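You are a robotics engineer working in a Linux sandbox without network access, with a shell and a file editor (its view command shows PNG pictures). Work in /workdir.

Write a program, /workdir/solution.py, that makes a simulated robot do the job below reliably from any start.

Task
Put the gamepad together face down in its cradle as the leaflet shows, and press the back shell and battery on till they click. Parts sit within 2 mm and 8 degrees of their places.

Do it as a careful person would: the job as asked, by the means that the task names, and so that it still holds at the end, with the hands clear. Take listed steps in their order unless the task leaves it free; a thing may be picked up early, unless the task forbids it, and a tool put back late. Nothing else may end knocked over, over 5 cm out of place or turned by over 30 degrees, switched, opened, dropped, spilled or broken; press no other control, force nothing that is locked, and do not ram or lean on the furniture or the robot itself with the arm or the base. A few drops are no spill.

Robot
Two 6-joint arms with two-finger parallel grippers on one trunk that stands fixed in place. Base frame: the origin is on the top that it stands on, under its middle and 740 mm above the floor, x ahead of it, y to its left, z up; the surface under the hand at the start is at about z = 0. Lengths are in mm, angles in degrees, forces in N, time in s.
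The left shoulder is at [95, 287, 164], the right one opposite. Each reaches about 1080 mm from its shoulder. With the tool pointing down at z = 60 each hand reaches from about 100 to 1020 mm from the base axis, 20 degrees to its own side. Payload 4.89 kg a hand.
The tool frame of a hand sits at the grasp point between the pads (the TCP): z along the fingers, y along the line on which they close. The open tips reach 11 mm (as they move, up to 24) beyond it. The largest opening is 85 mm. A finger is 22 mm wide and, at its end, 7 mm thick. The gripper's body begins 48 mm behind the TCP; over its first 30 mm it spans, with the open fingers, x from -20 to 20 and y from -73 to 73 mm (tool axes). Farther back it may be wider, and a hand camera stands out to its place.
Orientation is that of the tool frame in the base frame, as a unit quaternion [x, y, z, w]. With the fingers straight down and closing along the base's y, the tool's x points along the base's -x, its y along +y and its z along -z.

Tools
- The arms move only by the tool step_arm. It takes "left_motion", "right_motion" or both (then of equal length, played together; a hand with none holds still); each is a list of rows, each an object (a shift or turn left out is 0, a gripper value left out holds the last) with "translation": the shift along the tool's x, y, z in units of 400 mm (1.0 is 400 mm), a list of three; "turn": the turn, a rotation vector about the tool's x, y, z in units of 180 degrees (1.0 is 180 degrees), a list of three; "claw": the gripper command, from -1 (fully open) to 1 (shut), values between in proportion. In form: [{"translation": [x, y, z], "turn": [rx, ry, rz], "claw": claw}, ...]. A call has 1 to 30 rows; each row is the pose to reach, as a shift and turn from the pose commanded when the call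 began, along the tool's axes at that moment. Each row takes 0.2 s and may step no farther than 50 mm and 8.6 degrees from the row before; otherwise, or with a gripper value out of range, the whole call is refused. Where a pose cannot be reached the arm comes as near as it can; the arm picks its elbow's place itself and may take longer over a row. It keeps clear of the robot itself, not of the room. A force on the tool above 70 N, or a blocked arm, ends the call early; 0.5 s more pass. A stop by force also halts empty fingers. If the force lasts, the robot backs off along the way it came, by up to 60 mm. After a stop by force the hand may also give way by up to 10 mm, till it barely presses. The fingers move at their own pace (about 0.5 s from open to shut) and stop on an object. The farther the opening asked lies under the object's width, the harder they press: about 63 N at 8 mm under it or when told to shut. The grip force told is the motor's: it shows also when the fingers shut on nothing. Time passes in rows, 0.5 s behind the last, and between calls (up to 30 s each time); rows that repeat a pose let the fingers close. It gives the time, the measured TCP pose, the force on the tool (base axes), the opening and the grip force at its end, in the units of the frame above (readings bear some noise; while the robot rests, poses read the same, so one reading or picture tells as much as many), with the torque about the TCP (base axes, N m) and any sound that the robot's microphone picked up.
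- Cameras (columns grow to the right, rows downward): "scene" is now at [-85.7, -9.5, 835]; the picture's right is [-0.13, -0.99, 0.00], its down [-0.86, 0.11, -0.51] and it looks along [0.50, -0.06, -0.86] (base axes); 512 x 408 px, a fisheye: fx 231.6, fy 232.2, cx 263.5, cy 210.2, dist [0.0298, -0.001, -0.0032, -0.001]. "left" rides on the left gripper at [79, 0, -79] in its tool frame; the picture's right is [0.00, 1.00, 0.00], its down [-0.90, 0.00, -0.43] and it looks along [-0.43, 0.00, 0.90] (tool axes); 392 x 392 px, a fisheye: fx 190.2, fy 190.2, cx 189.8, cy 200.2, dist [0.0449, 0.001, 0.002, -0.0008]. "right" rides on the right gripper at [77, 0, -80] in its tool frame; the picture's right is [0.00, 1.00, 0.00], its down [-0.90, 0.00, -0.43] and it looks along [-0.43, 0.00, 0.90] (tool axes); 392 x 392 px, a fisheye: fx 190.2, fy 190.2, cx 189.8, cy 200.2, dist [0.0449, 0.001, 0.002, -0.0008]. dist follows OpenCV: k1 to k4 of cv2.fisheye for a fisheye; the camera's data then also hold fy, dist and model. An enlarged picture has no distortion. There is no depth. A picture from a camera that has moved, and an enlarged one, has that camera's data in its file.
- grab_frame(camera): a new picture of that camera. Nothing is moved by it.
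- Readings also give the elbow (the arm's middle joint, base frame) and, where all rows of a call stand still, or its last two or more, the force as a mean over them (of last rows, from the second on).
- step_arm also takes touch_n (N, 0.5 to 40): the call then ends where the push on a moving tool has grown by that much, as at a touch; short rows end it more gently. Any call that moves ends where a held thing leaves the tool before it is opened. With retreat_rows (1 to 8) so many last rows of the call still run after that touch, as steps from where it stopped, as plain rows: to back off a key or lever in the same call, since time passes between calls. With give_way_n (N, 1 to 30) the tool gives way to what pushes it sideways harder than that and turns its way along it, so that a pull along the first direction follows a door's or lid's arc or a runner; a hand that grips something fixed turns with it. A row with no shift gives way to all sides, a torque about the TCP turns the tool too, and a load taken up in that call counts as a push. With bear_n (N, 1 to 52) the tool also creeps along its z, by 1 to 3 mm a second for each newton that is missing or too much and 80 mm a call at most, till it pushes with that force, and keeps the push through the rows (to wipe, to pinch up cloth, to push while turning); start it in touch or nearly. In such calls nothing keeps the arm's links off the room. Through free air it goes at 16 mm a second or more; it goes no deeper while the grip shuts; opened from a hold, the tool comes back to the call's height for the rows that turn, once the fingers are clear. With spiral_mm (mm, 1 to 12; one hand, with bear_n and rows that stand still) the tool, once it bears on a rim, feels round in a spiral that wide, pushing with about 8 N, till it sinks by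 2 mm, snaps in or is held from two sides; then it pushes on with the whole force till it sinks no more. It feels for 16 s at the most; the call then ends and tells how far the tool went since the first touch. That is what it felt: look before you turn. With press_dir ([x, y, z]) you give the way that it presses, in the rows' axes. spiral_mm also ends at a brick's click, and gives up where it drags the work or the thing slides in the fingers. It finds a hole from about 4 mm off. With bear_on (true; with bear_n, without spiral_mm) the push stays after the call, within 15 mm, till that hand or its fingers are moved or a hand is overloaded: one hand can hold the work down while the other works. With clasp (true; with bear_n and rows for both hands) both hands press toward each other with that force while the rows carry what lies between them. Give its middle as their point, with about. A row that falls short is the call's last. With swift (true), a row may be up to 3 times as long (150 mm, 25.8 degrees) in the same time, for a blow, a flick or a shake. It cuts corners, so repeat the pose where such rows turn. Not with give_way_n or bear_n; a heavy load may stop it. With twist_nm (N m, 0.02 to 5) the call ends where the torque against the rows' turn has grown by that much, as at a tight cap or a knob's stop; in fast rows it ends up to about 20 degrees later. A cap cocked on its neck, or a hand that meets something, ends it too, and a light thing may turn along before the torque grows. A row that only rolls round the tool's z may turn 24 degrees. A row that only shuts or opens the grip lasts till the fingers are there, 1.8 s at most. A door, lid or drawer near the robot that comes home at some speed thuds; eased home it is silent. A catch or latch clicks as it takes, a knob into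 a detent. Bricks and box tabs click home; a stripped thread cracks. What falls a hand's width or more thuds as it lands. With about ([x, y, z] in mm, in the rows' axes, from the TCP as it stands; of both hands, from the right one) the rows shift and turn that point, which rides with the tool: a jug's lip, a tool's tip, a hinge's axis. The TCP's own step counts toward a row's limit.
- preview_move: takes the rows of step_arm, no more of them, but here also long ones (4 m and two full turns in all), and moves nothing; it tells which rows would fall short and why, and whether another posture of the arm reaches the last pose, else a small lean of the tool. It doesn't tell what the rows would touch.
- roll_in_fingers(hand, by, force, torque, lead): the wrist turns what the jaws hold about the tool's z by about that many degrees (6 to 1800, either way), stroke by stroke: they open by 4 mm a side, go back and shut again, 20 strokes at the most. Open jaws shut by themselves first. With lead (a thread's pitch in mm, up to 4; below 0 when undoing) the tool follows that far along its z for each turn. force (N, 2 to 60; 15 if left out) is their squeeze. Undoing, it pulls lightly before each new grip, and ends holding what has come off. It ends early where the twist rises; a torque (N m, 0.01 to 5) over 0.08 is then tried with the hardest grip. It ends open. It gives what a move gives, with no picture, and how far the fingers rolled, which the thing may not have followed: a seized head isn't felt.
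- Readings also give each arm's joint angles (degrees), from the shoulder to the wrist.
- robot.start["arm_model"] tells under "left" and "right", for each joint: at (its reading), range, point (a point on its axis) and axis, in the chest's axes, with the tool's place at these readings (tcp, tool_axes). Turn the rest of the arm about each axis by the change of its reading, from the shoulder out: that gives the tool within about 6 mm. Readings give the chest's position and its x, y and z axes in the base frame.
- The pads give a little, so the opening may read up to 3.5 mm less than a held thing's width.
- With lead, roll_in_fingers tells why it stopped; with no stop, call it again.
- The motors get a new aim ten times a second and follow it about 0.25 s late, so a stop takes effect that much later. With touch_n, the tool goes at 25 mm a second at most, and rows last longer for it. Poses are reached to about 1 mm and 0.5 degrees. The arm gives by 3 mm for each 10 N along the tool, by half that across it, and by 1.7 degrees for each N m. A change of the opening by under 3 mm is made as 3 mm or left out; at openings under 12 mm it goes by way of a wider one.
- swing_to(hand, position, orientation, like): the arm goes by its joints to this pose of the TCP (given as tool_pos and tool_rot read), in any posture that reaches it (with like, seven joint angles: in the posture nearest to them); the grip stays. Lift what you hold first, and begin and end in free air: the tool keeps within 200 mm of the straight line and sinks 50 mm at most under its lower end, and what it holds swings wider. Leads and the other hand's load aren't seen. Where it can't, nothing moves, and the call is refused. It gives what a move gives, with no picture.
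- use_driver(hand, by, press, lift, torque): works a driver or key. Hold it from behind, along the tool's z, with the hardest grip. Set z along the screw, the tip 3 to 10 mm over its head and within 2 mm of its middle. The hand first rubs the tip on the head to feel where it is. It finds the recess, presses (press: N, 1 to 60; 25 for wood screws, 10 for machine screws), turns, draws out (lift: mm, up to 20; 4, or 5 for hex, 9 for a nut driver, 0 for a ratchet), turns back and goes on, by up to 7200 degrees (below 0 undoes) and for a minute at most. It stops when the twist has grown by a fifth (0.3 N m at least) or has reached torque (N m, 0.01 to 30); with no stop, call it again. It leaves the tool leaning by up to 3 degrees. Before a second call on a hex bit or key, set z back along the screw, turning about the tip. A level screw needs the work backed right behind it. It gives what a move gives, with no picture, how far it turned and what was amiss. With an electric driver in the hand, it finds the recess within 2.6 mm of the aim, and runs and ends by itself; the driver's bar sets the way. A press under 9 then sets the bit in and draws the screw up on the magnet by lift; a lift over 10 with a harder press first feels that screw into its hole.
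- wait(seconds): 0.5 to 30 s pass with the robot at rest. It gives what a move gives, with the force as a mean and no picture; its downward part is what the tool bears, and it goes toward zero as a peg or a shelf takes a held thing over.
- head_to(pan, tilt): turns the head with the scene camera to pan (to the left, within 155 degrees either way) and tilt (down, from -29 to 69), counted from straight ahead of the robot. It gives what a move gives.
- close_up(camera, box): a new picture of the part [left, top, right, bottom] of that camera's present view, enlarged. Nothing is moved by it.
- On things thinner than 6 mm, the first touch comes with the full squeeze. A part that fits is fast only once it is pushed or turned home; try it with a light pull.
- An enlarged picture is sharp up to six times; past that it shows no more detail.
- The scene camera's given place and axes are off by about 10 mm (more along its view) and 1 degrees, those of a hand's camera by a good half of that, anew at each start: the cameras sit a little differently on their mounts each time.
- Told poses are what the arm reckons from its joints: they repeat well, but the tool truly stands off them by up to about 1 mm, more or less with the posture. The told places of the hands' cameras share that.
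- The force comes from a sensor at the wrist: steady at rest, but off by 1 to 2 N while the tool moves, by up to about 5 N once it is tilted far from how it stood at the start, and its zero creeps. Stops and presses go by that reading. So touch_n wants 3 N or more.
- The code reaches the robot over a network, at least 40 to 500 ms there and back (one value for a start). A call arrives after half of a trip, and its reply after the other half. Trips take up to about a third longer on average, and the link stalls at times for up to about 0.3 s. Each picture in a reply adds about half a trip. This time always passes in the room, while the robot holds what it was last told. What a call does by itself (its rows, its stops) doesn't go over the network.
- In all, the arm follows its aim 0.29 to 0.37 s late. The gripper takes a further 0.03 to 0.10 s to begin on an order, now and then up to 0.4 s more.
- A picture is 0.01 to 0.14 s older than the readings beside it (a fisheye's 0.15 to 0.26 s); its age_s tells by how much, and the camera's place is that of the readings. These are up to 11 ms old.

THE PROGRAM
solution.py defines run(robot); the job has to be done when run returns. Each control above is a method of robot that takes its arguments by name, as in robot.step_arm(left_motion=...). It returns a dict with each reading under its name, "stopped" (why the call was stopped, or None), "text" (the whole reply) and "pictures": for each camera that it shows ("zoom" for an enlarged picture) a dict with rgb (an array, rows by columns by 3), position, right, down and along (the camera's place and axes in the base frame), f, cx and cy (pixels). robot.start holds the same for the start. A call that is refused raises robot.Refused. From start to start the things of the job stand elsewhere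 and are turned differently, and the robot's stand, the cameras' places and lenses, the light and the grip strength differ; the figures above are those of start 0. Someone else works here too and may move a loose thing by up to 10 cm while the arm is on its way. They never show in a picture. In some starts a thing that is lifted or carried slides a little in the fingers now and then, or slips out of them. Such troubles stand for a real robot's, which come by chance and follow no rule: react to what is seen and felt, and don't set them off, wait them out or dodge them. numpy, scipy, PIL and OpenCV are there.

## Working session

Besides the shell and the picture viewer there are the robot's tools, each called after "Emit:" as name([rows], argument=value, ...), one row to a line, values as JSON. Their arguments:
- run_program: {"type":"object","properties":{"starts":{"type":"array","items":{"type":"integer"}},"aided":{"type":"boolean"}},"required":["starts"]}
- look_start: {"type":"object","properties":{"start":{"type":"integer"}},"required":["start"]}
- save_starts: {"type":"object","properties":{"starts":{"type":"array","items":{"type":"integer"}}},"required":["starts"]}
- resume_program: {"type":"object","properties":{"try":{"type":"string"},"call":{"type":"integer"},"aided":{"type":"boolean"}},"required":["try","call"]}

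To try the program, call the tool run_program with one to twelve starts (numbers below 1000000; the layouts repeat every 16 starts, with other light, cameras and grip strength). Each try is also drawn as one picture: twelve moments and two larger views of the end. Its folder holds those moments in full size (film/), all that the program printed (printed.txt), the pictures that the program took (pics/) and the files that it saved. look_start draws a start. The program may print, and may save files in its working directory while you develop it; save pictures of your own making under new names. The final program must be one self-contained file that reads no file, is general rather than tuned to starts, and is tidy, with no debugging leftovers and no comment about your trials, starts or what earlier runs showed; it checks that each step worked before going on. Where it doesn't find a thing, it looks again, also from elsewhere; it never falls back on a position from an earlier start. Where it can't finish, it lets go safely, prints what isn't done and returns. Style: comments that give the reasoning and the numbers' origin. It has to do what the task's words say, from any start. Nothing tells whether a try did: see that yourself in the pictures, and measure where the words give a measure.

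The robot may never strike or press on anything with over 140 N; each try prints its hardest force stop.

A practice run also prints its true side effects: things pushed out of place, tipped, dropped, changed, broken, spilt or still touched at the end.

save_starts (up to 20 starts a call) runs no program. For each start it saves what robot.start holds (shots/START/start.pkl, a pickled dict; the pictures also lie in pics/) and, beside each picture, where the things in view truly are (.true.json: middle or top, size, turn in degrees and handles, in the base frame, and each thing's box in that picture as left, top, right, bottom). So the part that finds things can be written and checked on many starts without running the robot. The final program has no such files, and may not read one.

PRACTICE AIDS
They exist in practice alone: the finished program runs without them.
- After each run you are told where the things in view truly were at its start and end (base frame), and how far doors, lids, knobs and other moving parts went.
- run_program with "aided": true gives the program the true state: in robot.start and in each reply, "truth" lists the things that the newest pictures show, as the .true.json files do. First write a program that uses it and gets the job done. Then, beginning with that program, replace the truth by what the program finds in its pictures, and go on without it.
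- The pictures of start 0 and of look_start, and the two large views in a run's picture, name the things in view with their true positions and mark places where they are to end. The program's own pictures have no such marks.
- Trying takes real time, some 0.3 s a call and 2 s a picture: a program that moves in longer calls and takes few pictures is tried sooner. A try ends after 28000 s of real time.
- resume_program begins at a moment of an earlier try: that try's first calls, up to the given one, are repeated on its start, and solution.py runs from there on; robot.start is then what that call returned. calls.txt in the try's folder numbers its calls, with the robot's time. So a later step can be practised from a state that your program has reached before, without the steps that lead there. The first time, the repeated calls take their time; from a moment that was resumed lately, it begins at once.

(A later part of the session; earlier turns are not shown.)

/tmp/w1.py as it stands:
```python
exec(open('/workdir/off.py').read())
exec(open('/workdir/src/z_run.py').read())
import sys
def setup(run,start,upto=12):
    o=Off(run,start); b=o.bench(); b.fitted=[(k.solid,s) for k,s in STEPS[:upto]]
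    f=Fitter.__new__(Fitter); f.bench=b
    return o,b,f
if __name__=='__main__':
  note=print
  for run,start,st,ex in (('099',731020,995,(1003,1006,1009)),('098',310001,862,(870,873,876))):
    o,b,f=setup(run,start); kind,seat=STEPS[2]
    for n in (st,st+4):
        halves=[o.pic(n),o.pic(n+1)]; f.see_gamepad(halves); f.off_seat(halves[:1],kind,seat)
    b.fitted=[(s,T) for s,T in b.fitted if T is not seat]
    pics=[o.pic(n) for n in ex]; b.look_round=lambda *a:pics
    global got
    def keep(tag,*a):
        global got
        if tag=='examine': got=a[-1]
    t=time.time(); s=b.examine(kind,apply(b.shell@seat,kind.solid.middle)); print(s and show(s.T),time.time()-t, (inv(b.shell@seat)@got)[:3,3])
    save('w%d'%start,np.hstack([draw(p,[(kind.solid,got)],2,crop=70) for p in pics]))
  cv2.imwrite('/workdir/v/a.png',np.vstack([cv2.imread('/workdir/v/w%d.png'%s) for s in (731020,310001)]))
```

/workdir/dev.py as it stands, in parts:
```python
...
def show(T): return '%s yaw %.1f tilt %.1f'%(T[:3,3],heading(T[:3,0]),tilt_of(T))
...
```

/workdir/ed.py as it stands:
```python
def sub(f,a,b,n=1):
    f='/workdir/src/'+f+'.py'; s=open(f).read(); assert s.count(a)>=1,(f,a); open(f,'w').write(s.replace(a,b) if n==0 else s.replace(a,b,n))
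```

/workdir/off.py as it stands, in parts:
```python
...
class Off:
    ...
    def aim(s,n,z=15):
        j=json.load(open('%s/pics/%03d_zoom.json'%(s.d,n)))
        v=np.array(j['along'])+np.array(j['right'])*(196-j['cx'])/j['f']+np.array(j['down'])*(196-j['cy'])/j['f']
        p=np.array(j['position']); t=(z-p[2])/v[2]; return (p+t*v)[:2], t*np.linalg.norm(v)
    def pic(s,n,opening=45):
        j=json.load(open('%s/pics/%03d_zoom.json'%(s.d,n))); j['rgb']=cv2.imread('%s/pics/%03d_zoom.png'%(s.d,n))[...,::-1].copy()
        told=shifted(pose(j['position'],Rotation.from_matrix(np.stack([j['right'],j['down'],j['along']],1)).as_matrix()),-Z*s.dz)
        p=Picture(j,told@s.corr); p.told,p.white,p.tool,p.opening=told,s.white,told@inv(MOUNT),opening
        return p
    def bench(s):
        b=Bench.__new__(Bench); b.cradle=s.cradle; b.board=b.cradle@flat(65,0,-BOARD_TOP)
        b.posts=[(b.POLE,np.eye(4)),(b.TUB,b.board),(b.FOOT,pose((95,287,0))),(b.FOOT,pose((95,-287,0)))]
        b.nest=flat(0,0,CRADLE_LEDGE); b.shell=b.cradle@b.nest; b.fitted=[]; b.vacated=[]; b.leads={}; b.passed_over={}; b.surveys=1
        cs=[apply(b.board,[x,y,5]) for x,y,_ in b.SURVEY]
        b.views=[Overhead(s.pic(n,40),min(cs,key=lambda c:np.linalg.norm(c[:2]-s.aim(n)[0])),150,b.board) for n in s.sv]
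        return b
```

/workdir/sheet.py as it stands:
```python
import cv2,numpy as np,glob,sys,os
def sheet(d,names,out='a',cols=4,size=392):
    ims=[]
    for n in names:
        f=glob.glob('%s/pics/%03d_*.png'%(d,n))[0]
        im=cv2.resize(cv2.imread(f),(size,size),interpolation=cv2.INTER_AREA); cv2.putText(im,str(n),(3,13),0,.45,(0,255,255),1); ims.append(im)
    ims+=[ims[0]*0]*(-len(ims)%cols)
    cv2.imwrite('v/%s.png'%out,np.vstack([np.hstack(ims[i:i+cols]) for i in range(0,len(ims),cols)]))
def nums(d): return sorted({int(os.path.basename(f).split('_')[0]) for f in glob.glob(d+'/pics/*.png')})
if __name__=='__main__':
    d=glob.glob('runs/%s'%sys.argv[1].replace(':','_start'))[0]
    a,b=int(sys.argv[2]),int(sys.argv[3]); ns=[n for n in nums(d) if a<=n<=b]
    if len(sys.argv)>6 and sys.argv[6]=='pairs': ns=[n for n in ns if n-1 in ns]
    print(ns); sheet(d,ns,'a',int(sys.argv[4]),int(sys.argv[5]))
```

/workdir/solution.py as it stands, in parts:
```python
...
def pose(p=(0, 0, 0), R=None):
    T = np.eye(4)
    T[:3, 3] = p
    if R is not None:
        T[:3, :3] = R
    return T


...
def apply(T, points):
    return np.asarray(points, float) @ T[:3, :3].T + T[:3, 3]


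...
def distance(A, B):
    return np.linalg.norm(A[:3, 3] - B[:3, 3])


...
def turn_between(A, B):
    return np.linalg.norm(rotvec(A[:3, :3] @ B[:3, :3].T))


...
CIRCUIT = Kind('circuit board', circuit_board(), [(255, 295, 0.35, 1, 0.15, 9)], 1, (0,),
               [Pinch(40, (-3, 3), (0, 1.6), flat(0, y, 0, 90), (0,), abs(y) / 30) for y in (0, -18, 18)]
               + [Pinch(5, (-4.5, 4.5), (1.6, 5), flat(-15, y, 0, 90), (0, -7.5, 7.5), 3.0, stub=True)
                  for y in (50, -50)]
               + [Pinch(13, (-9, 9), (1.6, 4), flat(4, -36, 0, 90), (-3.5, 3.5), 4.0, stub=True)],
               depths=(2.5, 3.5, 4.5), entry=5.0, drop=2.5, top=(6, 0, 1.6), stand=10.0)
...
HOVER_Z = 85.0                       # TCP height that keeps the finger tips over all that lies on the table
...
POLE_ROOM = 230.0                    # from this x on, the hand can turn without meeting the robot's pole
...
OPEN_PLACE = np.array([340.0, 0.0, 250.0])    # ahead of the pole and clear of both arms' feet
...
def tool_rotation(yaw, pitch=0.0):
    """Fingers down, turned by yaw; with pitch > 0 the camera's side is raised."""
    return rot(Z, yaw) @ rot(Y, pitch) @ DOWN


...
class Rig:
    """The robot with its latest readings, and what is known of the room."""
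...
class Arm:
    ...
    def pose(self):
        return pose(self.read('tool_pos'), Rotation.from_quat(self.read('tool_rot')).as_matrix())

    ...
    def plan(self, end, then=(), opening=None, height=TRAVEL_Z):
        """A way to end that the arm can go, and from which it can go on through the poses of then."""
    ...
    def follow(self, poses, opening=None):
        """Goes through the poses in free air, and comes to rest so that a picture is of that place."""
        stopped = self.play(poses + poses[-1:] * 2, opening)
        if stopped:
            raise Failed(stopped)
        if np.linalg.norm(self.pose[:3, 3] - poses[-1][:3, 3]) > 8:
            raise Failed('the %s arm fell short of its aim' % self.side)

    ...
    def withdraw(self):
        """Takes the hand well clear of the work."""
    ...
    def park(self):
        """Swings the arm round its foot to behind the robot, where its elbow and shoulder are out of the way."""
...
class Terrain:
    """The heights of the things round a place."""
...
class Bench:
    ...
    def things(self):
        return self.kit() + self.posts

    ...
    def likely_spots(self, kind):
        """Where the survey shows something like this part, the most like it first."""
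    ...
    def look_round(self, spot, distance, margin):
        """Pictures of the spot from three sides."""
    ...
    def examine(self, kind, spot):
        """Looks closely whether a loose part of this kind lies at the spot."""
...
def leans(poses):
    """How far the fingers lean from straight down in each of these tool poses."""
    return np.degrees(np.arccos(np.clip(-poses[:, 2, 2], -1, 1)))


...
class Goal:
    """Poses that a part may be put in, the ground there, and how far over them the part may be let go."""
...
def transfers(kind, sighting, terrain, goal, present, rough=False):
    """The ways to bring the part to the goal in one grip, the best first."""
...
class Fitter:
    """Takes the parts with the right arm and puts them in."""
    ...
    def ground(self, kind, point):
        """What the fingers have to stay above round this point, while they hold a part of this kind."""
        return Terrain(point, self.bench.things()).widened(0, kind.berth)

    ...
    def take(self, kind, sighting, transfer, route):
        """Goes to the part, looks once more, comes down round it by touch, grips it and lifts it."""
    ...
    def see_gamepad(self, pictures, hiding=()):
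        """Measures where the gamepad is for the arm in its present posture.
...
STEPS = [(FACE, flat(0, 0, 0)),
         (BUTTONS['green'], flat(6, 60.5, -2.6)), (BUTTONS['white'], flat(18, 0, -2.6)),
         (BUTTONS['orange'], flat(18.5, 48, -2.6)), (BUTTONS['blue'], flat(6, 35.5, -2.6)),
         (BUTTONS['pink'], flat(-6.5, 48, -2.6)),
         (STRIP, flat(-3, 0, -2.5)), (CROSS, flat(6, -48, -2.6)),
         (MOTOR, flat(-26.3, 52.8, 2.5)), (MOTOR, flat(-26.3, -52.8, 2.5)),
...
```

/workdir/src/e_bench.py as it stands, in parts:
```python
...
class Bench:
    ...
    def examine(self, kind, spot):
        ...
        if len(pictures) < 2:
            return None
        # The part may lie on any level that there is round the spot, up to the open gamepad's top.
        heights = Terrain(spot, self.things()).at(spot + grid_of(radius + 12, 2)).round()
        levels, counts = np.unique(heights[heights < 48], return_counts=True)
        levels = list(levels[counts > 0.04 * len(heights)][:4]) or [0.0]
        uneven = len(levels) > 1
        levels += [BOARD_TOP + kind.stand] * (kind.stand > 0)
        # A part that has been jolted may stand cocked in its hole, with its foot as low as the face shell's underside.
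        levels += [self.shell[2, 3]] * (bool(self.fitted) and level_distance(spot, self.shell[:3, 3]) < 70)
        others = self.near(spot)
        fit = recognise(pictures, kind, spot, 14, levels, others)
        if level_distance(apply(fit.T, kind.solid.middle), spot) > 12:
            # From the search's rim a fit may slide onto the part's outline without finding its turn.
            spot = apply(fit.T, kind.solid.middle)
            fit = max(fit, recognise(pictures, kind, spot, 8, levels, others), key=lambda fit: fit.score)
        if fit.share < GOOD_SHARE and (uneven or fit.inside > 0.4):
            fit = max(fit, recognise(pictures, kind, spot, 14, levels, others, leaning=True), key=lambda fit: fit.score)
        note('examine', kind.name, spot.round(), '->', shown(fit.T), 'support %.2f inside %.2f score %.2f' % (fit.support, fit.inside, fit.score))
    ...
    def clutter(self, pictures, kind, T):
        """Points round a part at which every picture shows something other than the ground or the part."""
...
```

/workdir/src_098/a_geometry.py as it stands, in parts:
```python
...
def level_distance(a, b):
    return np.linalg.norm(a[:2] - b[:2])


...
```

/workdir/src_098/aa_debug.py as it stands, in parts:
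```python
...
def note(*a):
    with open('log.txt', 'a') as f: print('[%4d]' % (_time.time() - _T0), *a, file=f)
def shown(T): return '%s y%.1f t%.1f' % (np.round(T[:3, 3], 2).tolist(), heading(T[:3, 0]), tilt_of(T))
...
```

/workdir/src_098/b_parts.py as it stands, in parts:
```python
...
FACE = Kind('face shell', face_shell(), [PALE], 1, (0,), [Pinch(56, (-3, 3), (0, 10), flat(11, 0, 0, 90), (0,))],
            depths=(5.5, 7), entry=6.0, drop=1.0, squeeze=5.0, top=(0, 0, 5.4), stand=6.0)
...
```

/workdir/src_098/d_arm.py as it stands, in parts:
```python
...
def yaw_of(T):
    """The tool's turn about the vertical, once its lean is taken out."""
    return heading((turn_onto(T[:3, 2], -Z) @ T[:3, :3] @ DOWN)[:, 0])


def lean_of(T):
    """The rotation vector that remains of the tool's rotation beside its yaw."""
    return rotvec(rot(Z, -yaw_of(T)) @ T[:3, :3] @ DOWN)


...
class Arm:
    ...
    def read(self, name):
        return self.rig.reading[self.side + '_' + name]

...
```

View /workdir/v/a.png

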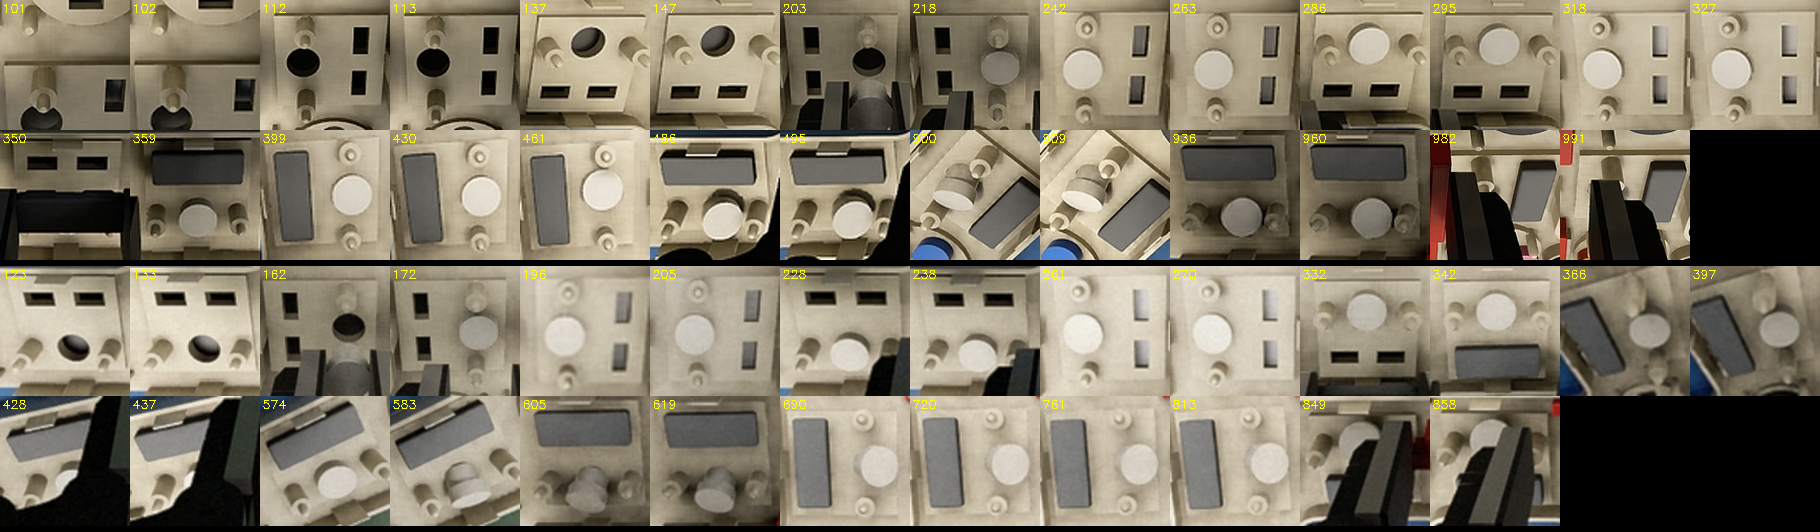

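```bash
cd /workdir && python3 - <<'E'
from ed import sub
sub('e_bench',"""        # A part that has been jolted may stand cocked in its hole, with its foot as low as the face shell's underside.
        levels += [self.shell[2, 3]] * (bool(self.fitted) and level_distance(spot, self.shell[:3, 3]) < 70)
""","""        if self.fitted and level_distance(spot, self.shell[:3, 3]) < FACE.solid.high[1]:
            # A part that has been jolted may stand cocked in its hole, with its foot as low as the shell's underside.
            levels.append(self.shell[2, 3])
""")
E
python3 /tmp/w1.py | grep -v "^gamepad\|^CHECK"; python3 - <<'E'
exec(open('/workdir/off.py').read())
for start,lo in ((731018,690),(731020,1370)):
    o=Off('099',start)
    for n in o.ns:
        if n>=lo:
            p=o.pic(n); print(start,n,p.tool[:3,3].round(),'yaw %.0f lean %.0f'%(yaw_of(p.tool),np.linalg.norm(lean_of(p.tool))),'aim',o.aim(n)[0].round())
E
grep -n "look_from\|came_by\|\.go(\|withdraw" src/[d-z]*.py; cat from.sh
```

```text
examine white button [271. -10.  27.] -> [271.52, -11.79, 25.61] y4.5 t27.8 support 0.50 inside 0.68 score 0.54
  share 0.83 sunk 0.00
[271.52 -11.79  25.61] yaw 119.6 tilt 27.8 15.554350137710571 [ 0.78 -1.57  5.12]
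examine white button [ 274. -112.   27.] -> [272.28, -111.76, 25.61] y15.0 t28.4 support 0.52 inside 0.98 score 0.55
  share 0.88 sunk 0.00
[ 272.28 -111.76   25.61] yaw -7.1 tilt 28.4 4.794109582901001 [-1.82  0.11  5.08]
731018 691 [147.  -9. 124.] yaw -180 lean 30 aim [263.  25.]
731018 692 [147.  -9. 124.] yaw -180 lean 30 aim [261. -40.]
731018 695 [-135.  371.   94.] yaw 90 lean 0 aim [-40. 331.]
731018 698 [-14. 334. 117.] yaw 90 lean 15 aim [-41. 334.]
731018 740 [-136.  399.   94.] yaw -150 lean 0 aim [-36. 341.]
731018 775 [115. 290. 100.] yaw -120 lean 15 aim [195. 338.]
731018 778 [108. 273.  94.] yaw 150 lean 0 aim [201. 333.]
731018 843 [-120. -103.   94.] yaw 120 lean 0 aim [-54. -72.]
731018 866 [-154.   -8.   94.] yaw -150 lean 0 aim [-52. -67.]
731018 869 [-150.  -39.   94.] yaw 90 lean 0 aim [-56. -77.]
731020 1372 [176. -10. 103.] yaw 153 lean 0 aim [253.  56.]
731020 1375 [265.  79. 125.] yaw 153 lean 15 aim [249.  53.]
731020 1378 [-152. -110.   92.] yaw 153 lean 0 aim [-50. -53.]
731020 1381 [-38. -98.  92.] yaw -177 lean 0 aim [-46. -50.]
731020 1384 [-141.  -76.   92.] yaw -87 lean 0 aim [-53. -39.]
731020 1489 [-44. -65. 213.] yaw -177 lean 30 aim [87. 12.]
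731020 1512 [ -61. -110.   93.] yaw 153 lean 0 aim [-49. -66.]
731020 1520 [-150.  -27.   93.] yaw 94 lean 0 aim [-57. -66.]
731020 1535 [-85. -64. 115.] yaw 94 lean 15 aim [-55. -68.]
731020 1538 [-121.  -77.   93.] yaw 94 lean 0 aim [ -33. -105.]
731020 1541 [-34. -60. 114.] yaw 6 lean 15 aim [-37. -96.]
731020 1545 [-46. -54. 138.] yaw 96 lean 15 aim [ -29. -104.]
src/d_arm.py:154:        self.came_by = []
src/d_arm.py:245:        back = [lifted(T, min(height, here[2, 3] + 10 * k)) for k, T in enumerate(self.came_by[::-1])]
src/d_arm.py:328:        self.came_by = route[-25:]
src/d_arm.py:338:        self.go(route, opening)
src/d_arm.py:347:                self.go(route, 0)
src/d_arm.py:417:    def look_from(self, target, eye, yaws=None):
src/d_arm.py:424:                    self.go(route)
src/d_arm.py:431:    def withdraw(self):
src/d_arm.py:437:                return self.go(route)
src/d_arm.py:447:                return self.go(route)
src/e_bench.py:29:        arm.go(route, 85)
src/e_bench.py:45:        if not arm.look_from(middle, middle + 215 * bearing(azimuth, tilt), [yaw]):
src/e_bench.py:201:            if any(self.arm.look_from(centre, centre + 340 * bearing(side, 22)) for side in sides):
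src/e_bench.py:265:            if any(self.in_sight(eye, spot) and self.arm.look_from(spot, eye) for eye in eyes):
src/g_work.py:99:        arm.go(route, width + PICK_GAPE)
src/g_work.py:383:            if doubted and looks < 2 and arm.look_from(middle, middle + 215 * bearing(side, 22)):
src/z_run.py:41:        rig.right.withdraw()
src/z_run.py:43:        print('The hand could not withdraw: %s.' % trouble)
#!/bin/bash
# from.sh RUN:START STEP : program that goes on at that step, with the calibration of that run (for resume_program)
cd /workdir; (sed '/^def run/,$d' src/z_run.py; echo "FROM = $2"; python3 - "$1" <<'P'
exec(open('dev.py').read())
import sys
f=K(sys.argv[1],int(os.path.basename(sorted(glob.glob(rundir(sys.argv[1])+'/k*_both.pkl'))[0])[1:4]))[0]
print('def find_cradle(rig): return np.array(%r)'%f.bench.cradle.tolist())
print('def calibrate(arm,T):\n    arm.correction=np.array(%r); arm.white[:]=%r; return T'%(f.arm.correction.tolist(),f.arm.white.tolist()))
print('def table_white(p): return np.array(%r)'%f.arm.white.tolist())
P
cat ${3:-t_from.py}) > /tmp/tf.py; ./build.sh /tmp/tf.py
```

View /workdir/v/a.png

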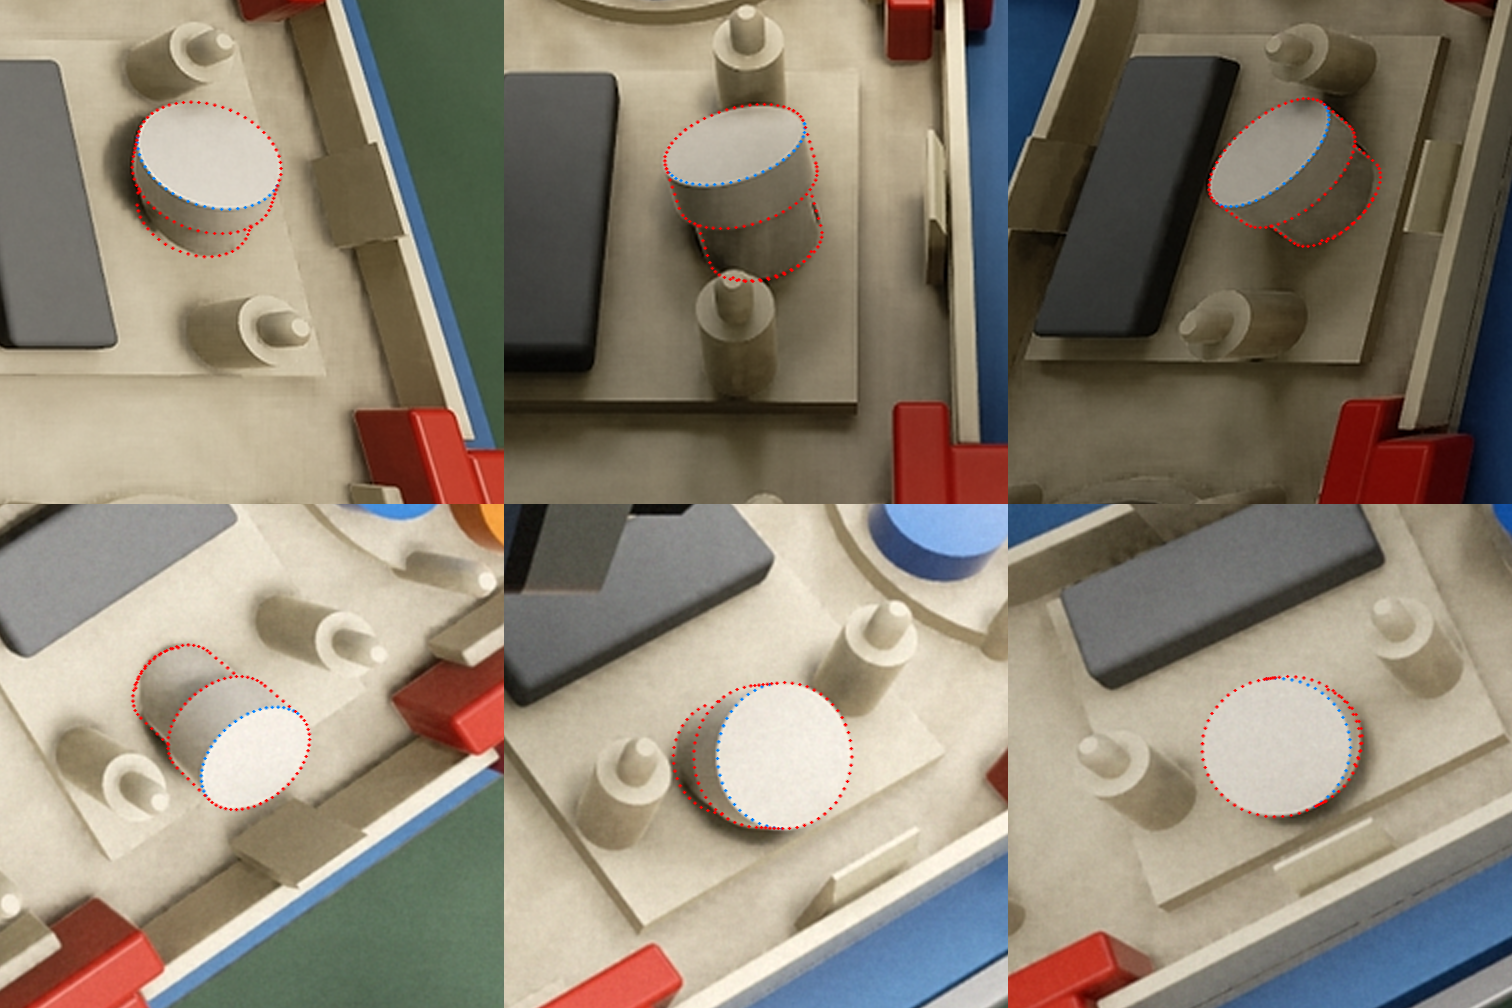

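```bash
cd /workdir && python3 - <<'E'
from ed import sub
sub('d_arm',"""        self.came_by = []

""","""        self.came_by = []                 # the poses of the last routes, as far back as they join up

""")
sub('d_arm',"enumerate(self.came_by[::-1])]","enumerate(self.came_by[::-1][:25])]")
sub('d_arm',"""    def go(self, route, opening=None):
        self.came_by = route[-25:]
        self.follow(route, opening)
""","""    def trail(self):
        \"\"\"The poses by which the hand has come, unless it has done something else since.\"\"\"
        joined = any(distance(T, self.pose) < 3 and turn_between(T, self.pose) < 2 for T in self.came_by[-1:])
        return self.came_by + [self.pose] if joined else [self.pose]

    def go(self, route, opening=None):
        self.came_by = self.trail() + route
        self.follow(route, opening)

    def back_out(self):
        \"\"\"Where the hand has got to a place behind the robot's pole from which no way is found, retraces its steps.\"\"\"
        trail = self.trail()
        way = list(itertools.takewhile(lambda T: T[0, 3] < POLE_ROOM and T[2, 3] > HOVER_Z - 2, trail[::-1]))
        if len(way) > 2 and not self.plan(pose(OPEN_PLACE, tool_rotation(0))):
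            note('BACK OUT', len(way), shown(way[0]), shown(way[-1]))
            self.came_by = trail[:len(trail) - len(way) + 1]
            self.follow(way)
""")
sub('d_arm',"""                if tried == 4:
                    break
        return False
""","""                if tried == 4:
                    break
        self.back_out()
        return False
""")
sub('d_arm',"""        \"\"\"Takes the hand well clear of the work.\"\"\"
""","""        \"\"\"Takes the hand well clear of the work.\"\"\"
        self.back_out()
""")
sub('e_bench',"""                if len(pictures) == 3:
                    break
        return pictures
""","""                if len(pictures) == 3:
                    break
        self.arm.back_out()
        return pictures
""")
E
cat > /tmp/t_probe.py <<'E'
def run(robot):
    rig = Rig(robot); rig.left.park(); arm = rig.right
    f = Fitter(rig); b = f.bench
    arm.white[:] = 200
    for spots in ([(-40, 331), (195, 338), (-54, -72)], [(253, 56), (-50, -53), (-49, -66), (-33, -105)], [(-60, 60), (-62, -59)]):
        for x, y in spots:
            t = rig.reading['t']
            ps = b.look_round(np.array([x, y, 10.0]), 195, 49)
            print((x, y), len(ps), [p.tool[:3, 3].round().tolist() for p in ps], 'now', arm.pose[:3, 3].round(), 'dt %.0f' % (rig.reading['t'] - t))
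        ps = b.look_round(apply(b.board, [-92, -135, 20]), 195, 49)
        print('pad', len(ps))
    arm.withdraw(); print(arm.pose[:3, 3])
E
cat build.sh; ./build.sh /tmp/t_probe.py; grep -c "^def run" solution.py
cat > /tmp/w3.py <<'E'
__name__='x'
exec(open('/tmp/w1.py').read())
o,b,f=setup('099',731020); kind,seat=STEPS[2]; f.see_gamepad([o.pic(999),o.pic(1000)])
b.fitted=[(s,T) for s,T in b.fitted if T is not seat]
pics=[o.pic(n) for n in (1003,1006,1009)]; b.look_round=lambda *a:pics
s=b.examine(kind,apply(b.shell@seat,kind.solid.middle)); place=b.shell@seat; print(show(s.T),len(s.clutter))
goal=Goal([place@S for S in kind.symmetries],f.ground(kind,place[:3,3]),kind.drop)
for k,t in zip(range(5),transfers(kind,s,Terrain(s.T[:3,3],b.things()),goal,pics[-1].tool,False)):
    print(t.cost,t.room,leans(t.take[None]),yaw_of(t.take),len(t.puts))
for d in sorted(glob.glob('/workdir/runs/09[89]_*'))[::2]:
    run,start=os.path.basename(d).split('_start'); o=Off(run,int(start)); b=o.bench()
    print(start,[[tuple(int(v) for v in l[:2]) for l in b.likely_spots(k)[:1]] for k in (FACE,CIRCUIT)])
E
timeout 500 python3 /tmp/w3.py
```

```text
#!/bin/bash
# build.sh [test file]: src parts + test run() -> solution.py ; without argument uses src/z_run.py
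cd /workdir; export LC_ALL=C
if [ -n "$1" ]; then cat src/[a-y]*_*.py "$@" > solution.py; else cat src/[a-z]*_*.py > solution.py; fi
python3 -m py_compile solution.py
1
[271.51 -11.78  25.6 ] yaw 119.5 tilt 27.7 20508
310000 [[(390, 193)], [(300, -211)]]
310018 [[(401, 213)], [(299, -209)]]
310052 [[(392, 295)], [(301, -108)]]
310086 [[(393, -309)], [(298, -310)]]
310120 [[(405, 223)], [(297, -161)]]
310155 [[(404, 125)], [(300, -259)]]
520010 [[(390, 196)], [(300, -208)]]
520014 [[(399, 54)], [(301, -309)]]
731018 [[(390, 195)], [(299, -209)]]
731022 [[(397, 55)], [(299, -312)]]
845000 [[(408, 223)], [(300, -162)]]
845013 [[(388, 193)], [(296, -210)]]
```

Emit:
run_program(starts=[731018,731020])

```text
start 731018: the program ran to its end; ended at 414 s after 397 calls; force stops 0; side effects: none; picture: runs/100_start731018/film.png
truly, at the start (base frame, mm): gamepad face shell middle [390.0, 195.0, 26.0], turned -90.0 degrees; cross key middle [49.0, 129.0, 6.0], turned 137.0 degrees; green gamepad button middle [301.0, 240.0, 16.0], turned 36.0 degrees; menu key strip middle [331.0, 298.0, 6.0], turned 175.0 degrees; small vibration motor middle [265.0, 245.0, 19.0], turned 0.0 degrees; rubber contact pad middle [228.0, -145.0, 21.0], turned -90.0 degrees; rubber contact pad middle [228.0, -210.0, 21.0], turned -90.0 degrees; gamepad circuit board middle [300.0, -210.0, 23.0], turned -90.0 degrees; gamepad back shell middle [395.0, -210.0, 19.0], turned -90.0 degrees; clip-on battery middle [405.0, 42.0, 17.0], turned 51.0 degrees; fuses case middle [667.0, 342.0, 32.0], turned -92.0 degrees; springs case middle [660.0, 510.0, 32.0], turned -87.0 degrees; gamepad leaflet middle [588.0, 25.0, 133.0], turned -85.0 degrees; hinges case middle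 [657.0, -515.0, 32.0], turned -95.0 degrees; duster middle [299.0, 435.0, 23.0], its own corners [[287.0, 523.0, 25.0], [280.0, 437.0, 5.0], [260.0, 379.0, 10.0], [378.0, 436.0, 6.0]], 19% lying open; rag tub middle [290.0, 435.0, 20.0], turned -90.0 degrees
truly, at the end (base frame, mm): gamepad face shell middle [390.0, 195.0, 26.0], turned -90.0 degrees; cross key middle [49.0, 129.0, 6.0], turned 137.0 degrees; orange gamepad button middle [95.0, 139.0, 6.0], turned -143.0 degrees; green gamepad button middle [301.0, 240.0, 16.0], turned 36.0 degrees; pink gamepad button middle [177.0, 10.0, 6.0], turned -2.0 degrees; blue gamepad button middle [86.0, 70.0, 6.0], turned -99.0 degrees; white gamepad button middle [112.0, 4.0, 6.0], turned -1.0 degrees; menu key strip middle [331.0, 298.0, 6.0], turned 175.0 degrees; shoulder key middle [149.0, 232.0, 5.0], turned -2.0 degrees; shoulder key middle [64.0, 195.0, 5.0], turned -139.0 degrees; small vibration motor middle [313.0, 130.0, 19.0], turned 34.0 degrees; small vibration motor middle [265.0, 245.0, 19.0], turned 0.0 degrees; rubber contact pad middle [228.0, -145.0, 21.0], turned -90.0 degrees; rubber contact pad middle [228.0, -210.0, 21.0], turned -90.0 degrees; gamepad circuit board middle [300.0, -210.0, 23.0], turned -90.0 degrees; gamepad back shell middle [395.0, -210.0, 19.0], turned -90.0 degrees
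(-40, 331) 3 [[-132.0, 364.0, 96.0], [-11.0, 327.0, 118.0], [-51.0, 421.0, 118.0]] now [-51. 421. 118.] dt 50
(195, 338) 0 [] now [-51. 421. 118.] dt 0
(-54, -72) 3 [[-116.0, -106.0, 96.0], [-151.0, -11.0, 96.0], [-146.0, -41.0, 95.0]] now [ 192. -106.   96.] dt 60
pad 3
(253, 56) 3 [[176.0, 50.0, 91.0], [181.0, -8.0, 96.0], [272.0, 81.0, 118.0]] now [272.  81. 118.] dt 8
(-50, -53) 3 [[-146.0, -113.0, 96.0], [-52.0, -98.0, 119.0], [-75.0, -108.0, 96.0]] now [ 192. -108.   96.] dt 41
(-49, -66) 3 [[-112.0, -99.0, 96.0], [-141.0, -34.0, 96.0], [-42.0, -91.0, 96.0]] now [-42. -92.  96.] dt 48
(-33, -105) 3 [[-77.0, -88.0, 118.0], [66.0, -59.0, 95.0], [-119.0, -83.0, 96.0]] now [-119.  -83.   96.] dt 36
pad 3
(-60, 60) 3 [[4.0, 103.0, 91.0], [-69.0, 141.0, 102.0], [-43.0, 133.0, 91.0]] now [-43. 133.  91.] dt 36
(-62, -59) 1 [[21.0, -87.0, 96.0]] now [ 22. -86.  96.] dt 49
pad 3
[3.407e+02 2.000e-01 2.504e+02]

start 731020: the program ran to its end; ended at 383 s after 386 calls; force stops 0; side effects: none; picture: runs/100_start731020/film.png
truly, at the start (base frame, mm): gamepad face shell middle [390.0, 195.0, 26.0], turned -90.0 degrees; orange gamepad button middle [155.0, 156.0, 6.0], turned 11.0 degrees; green gamepad button middle [289.0, 255.0, 16.0], turned -98.0 degrees; blue gamepad button middle [175.0, -16.0, 6.0], turned 118.0 degrees; white gamepad button middle [182.0, 230.0, 7.0], turned -105.0 degrees; menu key strip middle [113.0, 229.0, 6.0], turned -18.0 degrees; shoulder key middle [361.0, 307.0, 9.0], turned -101.0 degrees; small vibration motor middle [263.0, 312.0, 7.0], turned 1.0 degrees; small vibration motor middle [216.0, 138.0, 19.0], turned -55.0 degrees; rubber contact pad middle [228.0, -145.0, 21.0], turned -90.0 degrees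; rubber contact pad middle [228.0, -210.0, 21.0], turned -90.0 degrees; gamepad circuit board middle [300.0, -210.0, 23.0], turned -90.0 degrees; gamepad back shell middle [395.0, -210.0, 19.0], turned -90.0 degrees; clip-on battery middle [392.0, 31.0, 17.0], turned -86.0 degrees; gamepad leaflet middle [599.0, -105.0, 133.0], turned -86.0 degrees; springs case middle [660.0, 510.0, 32.0], turned -87.0 degrees
truly, at the end (base frame, mm): gamepad face shell middle [390.0, 195.0, 26.0], turned -90.0 degrees; cross key middle [118.0, 284.0, 6.0], turned 53.0 degrees; orange gamepad button middle [155.0, 156.0, 6.0], turned 11.0 degrees; green gamepad button middle [289.0, 255.0, 16.0], turned -98.0 degrees; pink gamepad button middle [105.0, 13.0, 6.0], turned -177.0 degrees; blue gamepad button middle [175.0, -16.0, 6.0], turned 118.0 degrees; white gamepad button middle [182.0, 230.0, 7.0], turned -105.0 degrees; menu key strip middle [113.0, 229.0, 6.0], turned -18.0 degrees; shoulder key middle [361.0, 307.0, 9.0], turned -101.0 degrees; shoulder key middle [110.0, 76.0, 5.0], turned 1.0 degrees; small vibration motor middle [263.0, 312.0, 7.0], turned 1.0 degrees; small vibration motor middle [216.0, 138.0, 19.0], turned -55.0 degrees; rubber contact pad middle [228.0, -145.0, 21.0], turned -90.0 degrees; rubber contact pad middle [228.0, -210.0, 21.0], turned -90.0 degrees; gamepad circuit board middle [300.0, -210.0, 23.0], turned -90.0 degrees; gamepad back shell middle [395.0, -210.0, 19.0], turned -90.0 degrees
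(-40, 331) 3 [[-133.0, 364.0, 95.0], [-11.0, 327.0, 118.0], [-52.0, 421.0, 118.0]] now [-52. 421. 118.] dt 41
(195, 338) 0 [] now [-52. 421. 118.] dt 0
(-54, -72) 3 [[-116.0, -106.0, 95.0], [-151.0, -11.0, 95.0], [-145.0, -41.0, 95.0]] now [ 191. -105.   95.] dt 55
pad 3
(253, 56) 3 [[176.0, 51.0, 91.0], [181.0, -7.0, 96.0], [272.0, 81.0, 118.0]] now [272.  81. 118.] dt 8
(-50, -53) 3 [[-145.0, -112.0, 95.0], [-53.0, -96.0, 118.0], [-74.0, -107.0, 95.0]] now [ 192. -107.   95.] dt 41
(-49, -66) 3 [[-111.0, -99.0, 95.0], [-140.0, -33.0, 95.0], [-41.0, -91.0, 95.0]] now [-41. -91.  95.] dt 44
(-33, -105) 3 [[-77.0, -87.0, 118.0], [67.0, -59.0, 95.0], [-118.0, -83.0, 95.0]] now [-118.  -83.   95.] dt 35
pad 3
(-60, 60) 3 [[4.0, 103.0, 91.0], [-69.0, 141.0, 101.0], [-43.0, 134.0, 91.0]] now [-42. 134.  91.] dt 31
(-62, -59) 1 [[21.0, -86.0, 95.0]] now [ 21. -86.  95.] dt 48
pad 3
[339.9   0.4 249.6]
```

```bash
cd /workdir && cat > /tmp/w3.py <<'E'
__name__='x'
exec(open('/tmp/w1.py').read())
for run,start,st,ex in (('099',731020,999,(1003,1006,1009)),('098',310001,866,(870,873,876))):
    o,b,f=setup(run,start); kind,seat=STEPS[2]; f.see_gamepad([o.pic(st),o.pic(st+1)])
    b.fitted=[(s,T) for s,T in b.fitted if T is not seat]
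    pics=[o.pic(n) for n in ex]; b.look_round=lambda *a:pics
    s=b.examine(kind,apply(b.shell@seat,kind.solid.middle)); place=b.shell@seat; print(show(s.T),len(s.clutter))
    goal=Goal([place@S for S in kind.symmetries],f.ground(kind,place[:3,3]),kind.drop)
    for cl in (s.clutter,s.clutter[:0]):
        s.clutter=cl; t0=time.time()
        print(len(cl),[(round(t.cost,1),round(t.room,1),round(float(leans(t.take[None])[0])),round(yaw_of(t.take))) for k,t in zip(range(6),transfers(kind,s,Terrain(s.T[:3,3],b.things()),goal,pics[-1].tool,False))],time.time()-t0)
E
python3 /tmp/w3.py; python3 - <<'E'
import sys; sys.path.insert(0,'.')
from sheet import sheet,nums
d='runs/099_start520012'
ns=[n for n in nums(d) if 855<=n<=1000]; print(ns)
sheet(d,ns[:4]+ns[4:7]+ns[-14:-3],'a',6,260)
E
```

```text
[271.51 -11.78  25.6 ] yaw 119.5 tilt 27.7 20508
20508 [] 2.571352958679199
0 [] 2.721705436706543
[ 272.29 -111.75   25.61] yaw -7.1 tilt 28.4 19180
19180 [] 1.6140456199645996
0 [] 1.619344711303711
[855, 856, 859, 860, 863, 866, 869, 874, 881, 882, 905, 906, 909, 912, 915, 918, 922, 925, 929, 936, 937, 945, 946, 949, 952, 970, 973, 976, 979, 984, 987, 990, 998]
```

View /workdir/v/a.png

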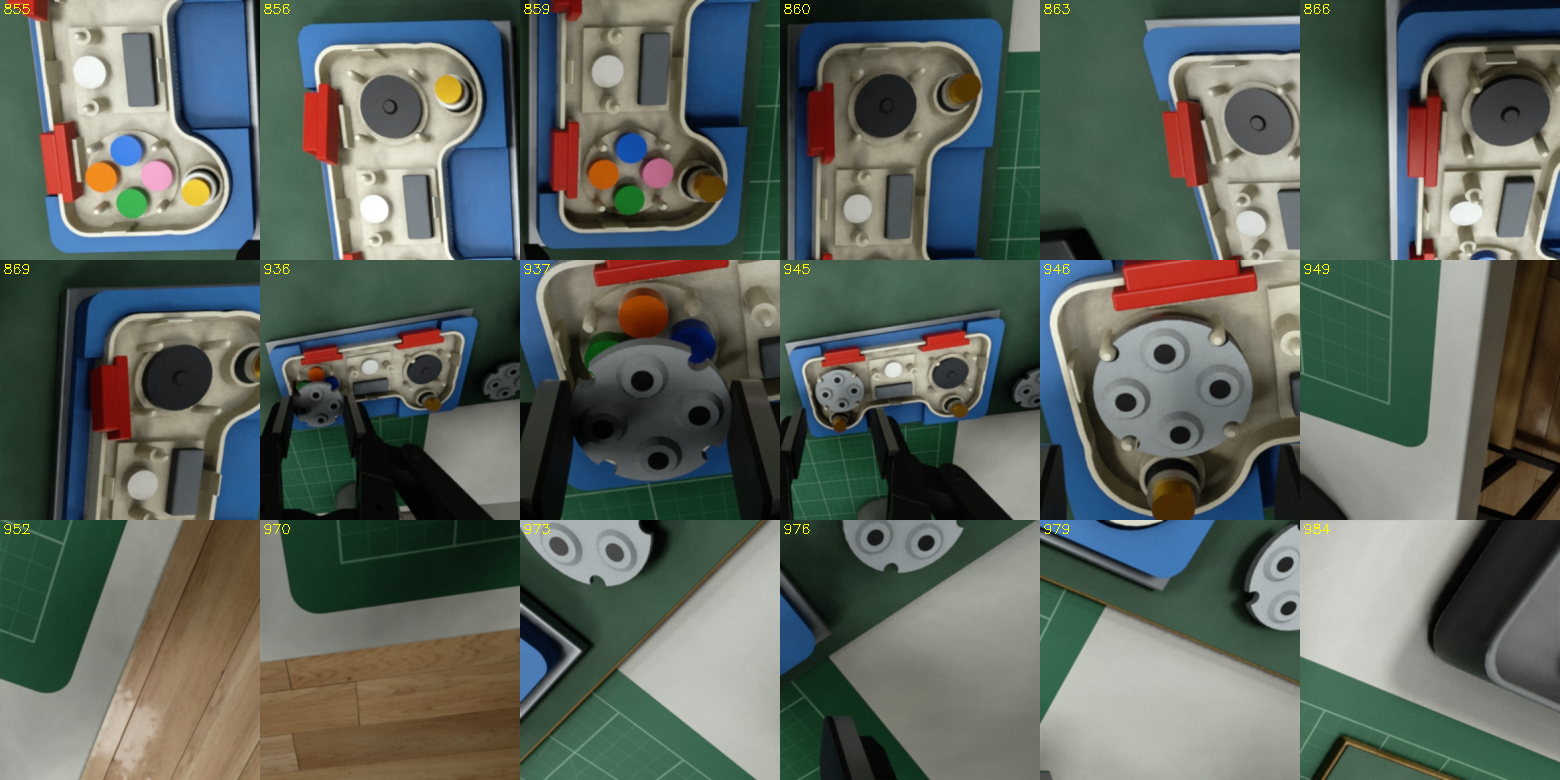

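```bash
cd /workdir && ls && wc -l src/* && grep -n "def bring" -A75 src/g_work*
```

```text
C6.pkl
C7.pkl
__pycache__
brief.sh
build.sh
cal0.py
cal2.npy
dev.py
e.py
e1.py
e2.py
ed.py
final.sh
final_057.py
from.sh
from2.sh
lastpics.py
lib0.py
log.txt
m1.py
mk.sh
o1.txt
o2.txt
off.py
pics
rank.pkl
runs
sheet.py
shots
solution.py
solution_final_098.py
src
src_053
src_062
src_098
src_pre
start0
stats.py
straypics.py
t1.py
t10.py
t11.py
t12.py
t13.py
t14.py
t15.py
t16.py
t17.py
t18.py
t19.py
t2.py
t20.py
t21.py
t22.py
t23.py
t24.py
t25.py
t3.py
t30.py
t31.py
t32.py
t33.py
t34.py
t35.py
t36.py
t37.py
t38.py
t39.py
t4.py
t40.py
t41.py
t42.py
t43.py
t44.py
t45.py
t46.py
t47.py
t48.py
t49.py
t5.py
t50.py
t51.py
t52.py
t53.py
t54.py
t55.py
t56.py
t57.py
t58.py
t59.py
t6.py
t60.py
t61.py
t62.py
t63.py
t64.py
t65.py
t66.py
t67.py
t68.py
t7.py
t8.py
t9.py
t_chip.py
t_collect.py
t_flip.py
t_from.py
t_hand.py
t_lib.py
t_look.py
t_pad.py
t_press.py
t_reach.py
t_run.py
t_x.py
unused.py
v
vis0.py
   261 src/a_geometry.py
    27 src/aa_debug.py
   244 src/b_parts.py
   450 src/c_vision.py
   464 src/d_arm.py
   368 src/e_bench.py
   182 src/f_grasp.py
   582 src/g_work.py
    44 src/z_run.py
  2622 total
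517:    def bring(self, kind, seat):
518-        """Finds a part of this kind and does what it needs next.
519-
520-        Tells whether it is then seen to be in. For a part that clips on, only its snap tells that.
521-        """
522-        bench = self.bench
523-        if self.misses == 3:
524-            # What three grips in a row have missed may only look like the part, so other spots come first.
525-            bench.passed_over.setdefault(kind, []).append(self.last_seen)
526-            self.last_seen, self.misses = None, 0
527-        sighting = bench.find(kind, self.last_seen)
528-        sighting.T = self.completed(kind, sighting.T)
529-        self.last_seen = apply(sighting.T, kind.solid.middle)
530-        place = bench.shell @ seat
531-        if not self.sits(kind, inv(place) @ sighting.T):
532-            goal = Goal([place @ S for S in kind.symmetries], self.ground(kind, place[:3, 3]), kind.drop)
533-            choice = tilt_of(sighting.T) < 40 and self.choose(kind, sighting, goal)
534-            if not choice:
535-                self.rearrange(kind, sighting)
536-                return False
537-            transfer, route, put = choice
538-            self.take(kind, sighting, transfer, route)
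539-            self.put_in(seat, put)
540-            if not self.settle(kind, seat):
541-                return False
542-        if kind.proud:
543-            self.click_home(kind, seat)
544-        return not kind.proud
545-
546-    def fit(self, kind, seat, last_seen=None):
547-        """Brings a part of this kind into its seat (in the face shell's frame), trying again after mishaps."""
548-        self.start_afresh(last_seen)
549-        note('=====', kind.name, 't', self.rig.reading['t'])
550-        snaps, done = self.rig.snaps, False
551-        # A part that lies badly takes up to five rounds; the others are for mishaps.
552-        for _ in range(20):
553-            try:
554-                done = self.bring(kind, seat)
555-            except Lost:
556-                raise
557-            except MISHAPS as trouble:
558-                print('%s: %s' % (kind.name, trouble))
559-                note('TROUBLE', trouble if isinstance(trouble, Failed) else _tb.format_exc())
560-                self.free_hand()
561-            if done or kind.proud and self.rig.snaps > snaps:
562-                self.bench.fitted.append((kind.solid, seat))
563-                return
564-        raise Failed('the %s could not be put in' % kind.name)
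565-
566-    def refit_strays(self, steps):
567-        """Before these parts are covered, sees to it that none has been knocked out of its seat."""
568-        bench = self.bench
569-        for kind, seat in self.strays(steps):
570-            print('%s: it is no longer seen in its seat' % kind.name)
571-            bench.fitted = [(solid, T) for solid, T in bench.fitted if T is not seat]
572-            self.fit(kind, seat, apply(bench.shell @ seat, kind.solid.middle))
573-
574-    def let_go_safely(self):
575-        """Sets down what the hand holds: on a free place, else right where it is."""
576-        try:
577-            self.free_hand()
578-        except Failed:
579-            if self.held:
580-                arm = self.arm
581-                arm.play(straight(arm.aim, shifted(arm.aim, -Z * (arm.aim[2, 3] - 15)), 4), touch_n=TOUCH_N)
582-                self.let_go(PICK_GAPE, 50 * Z)
```

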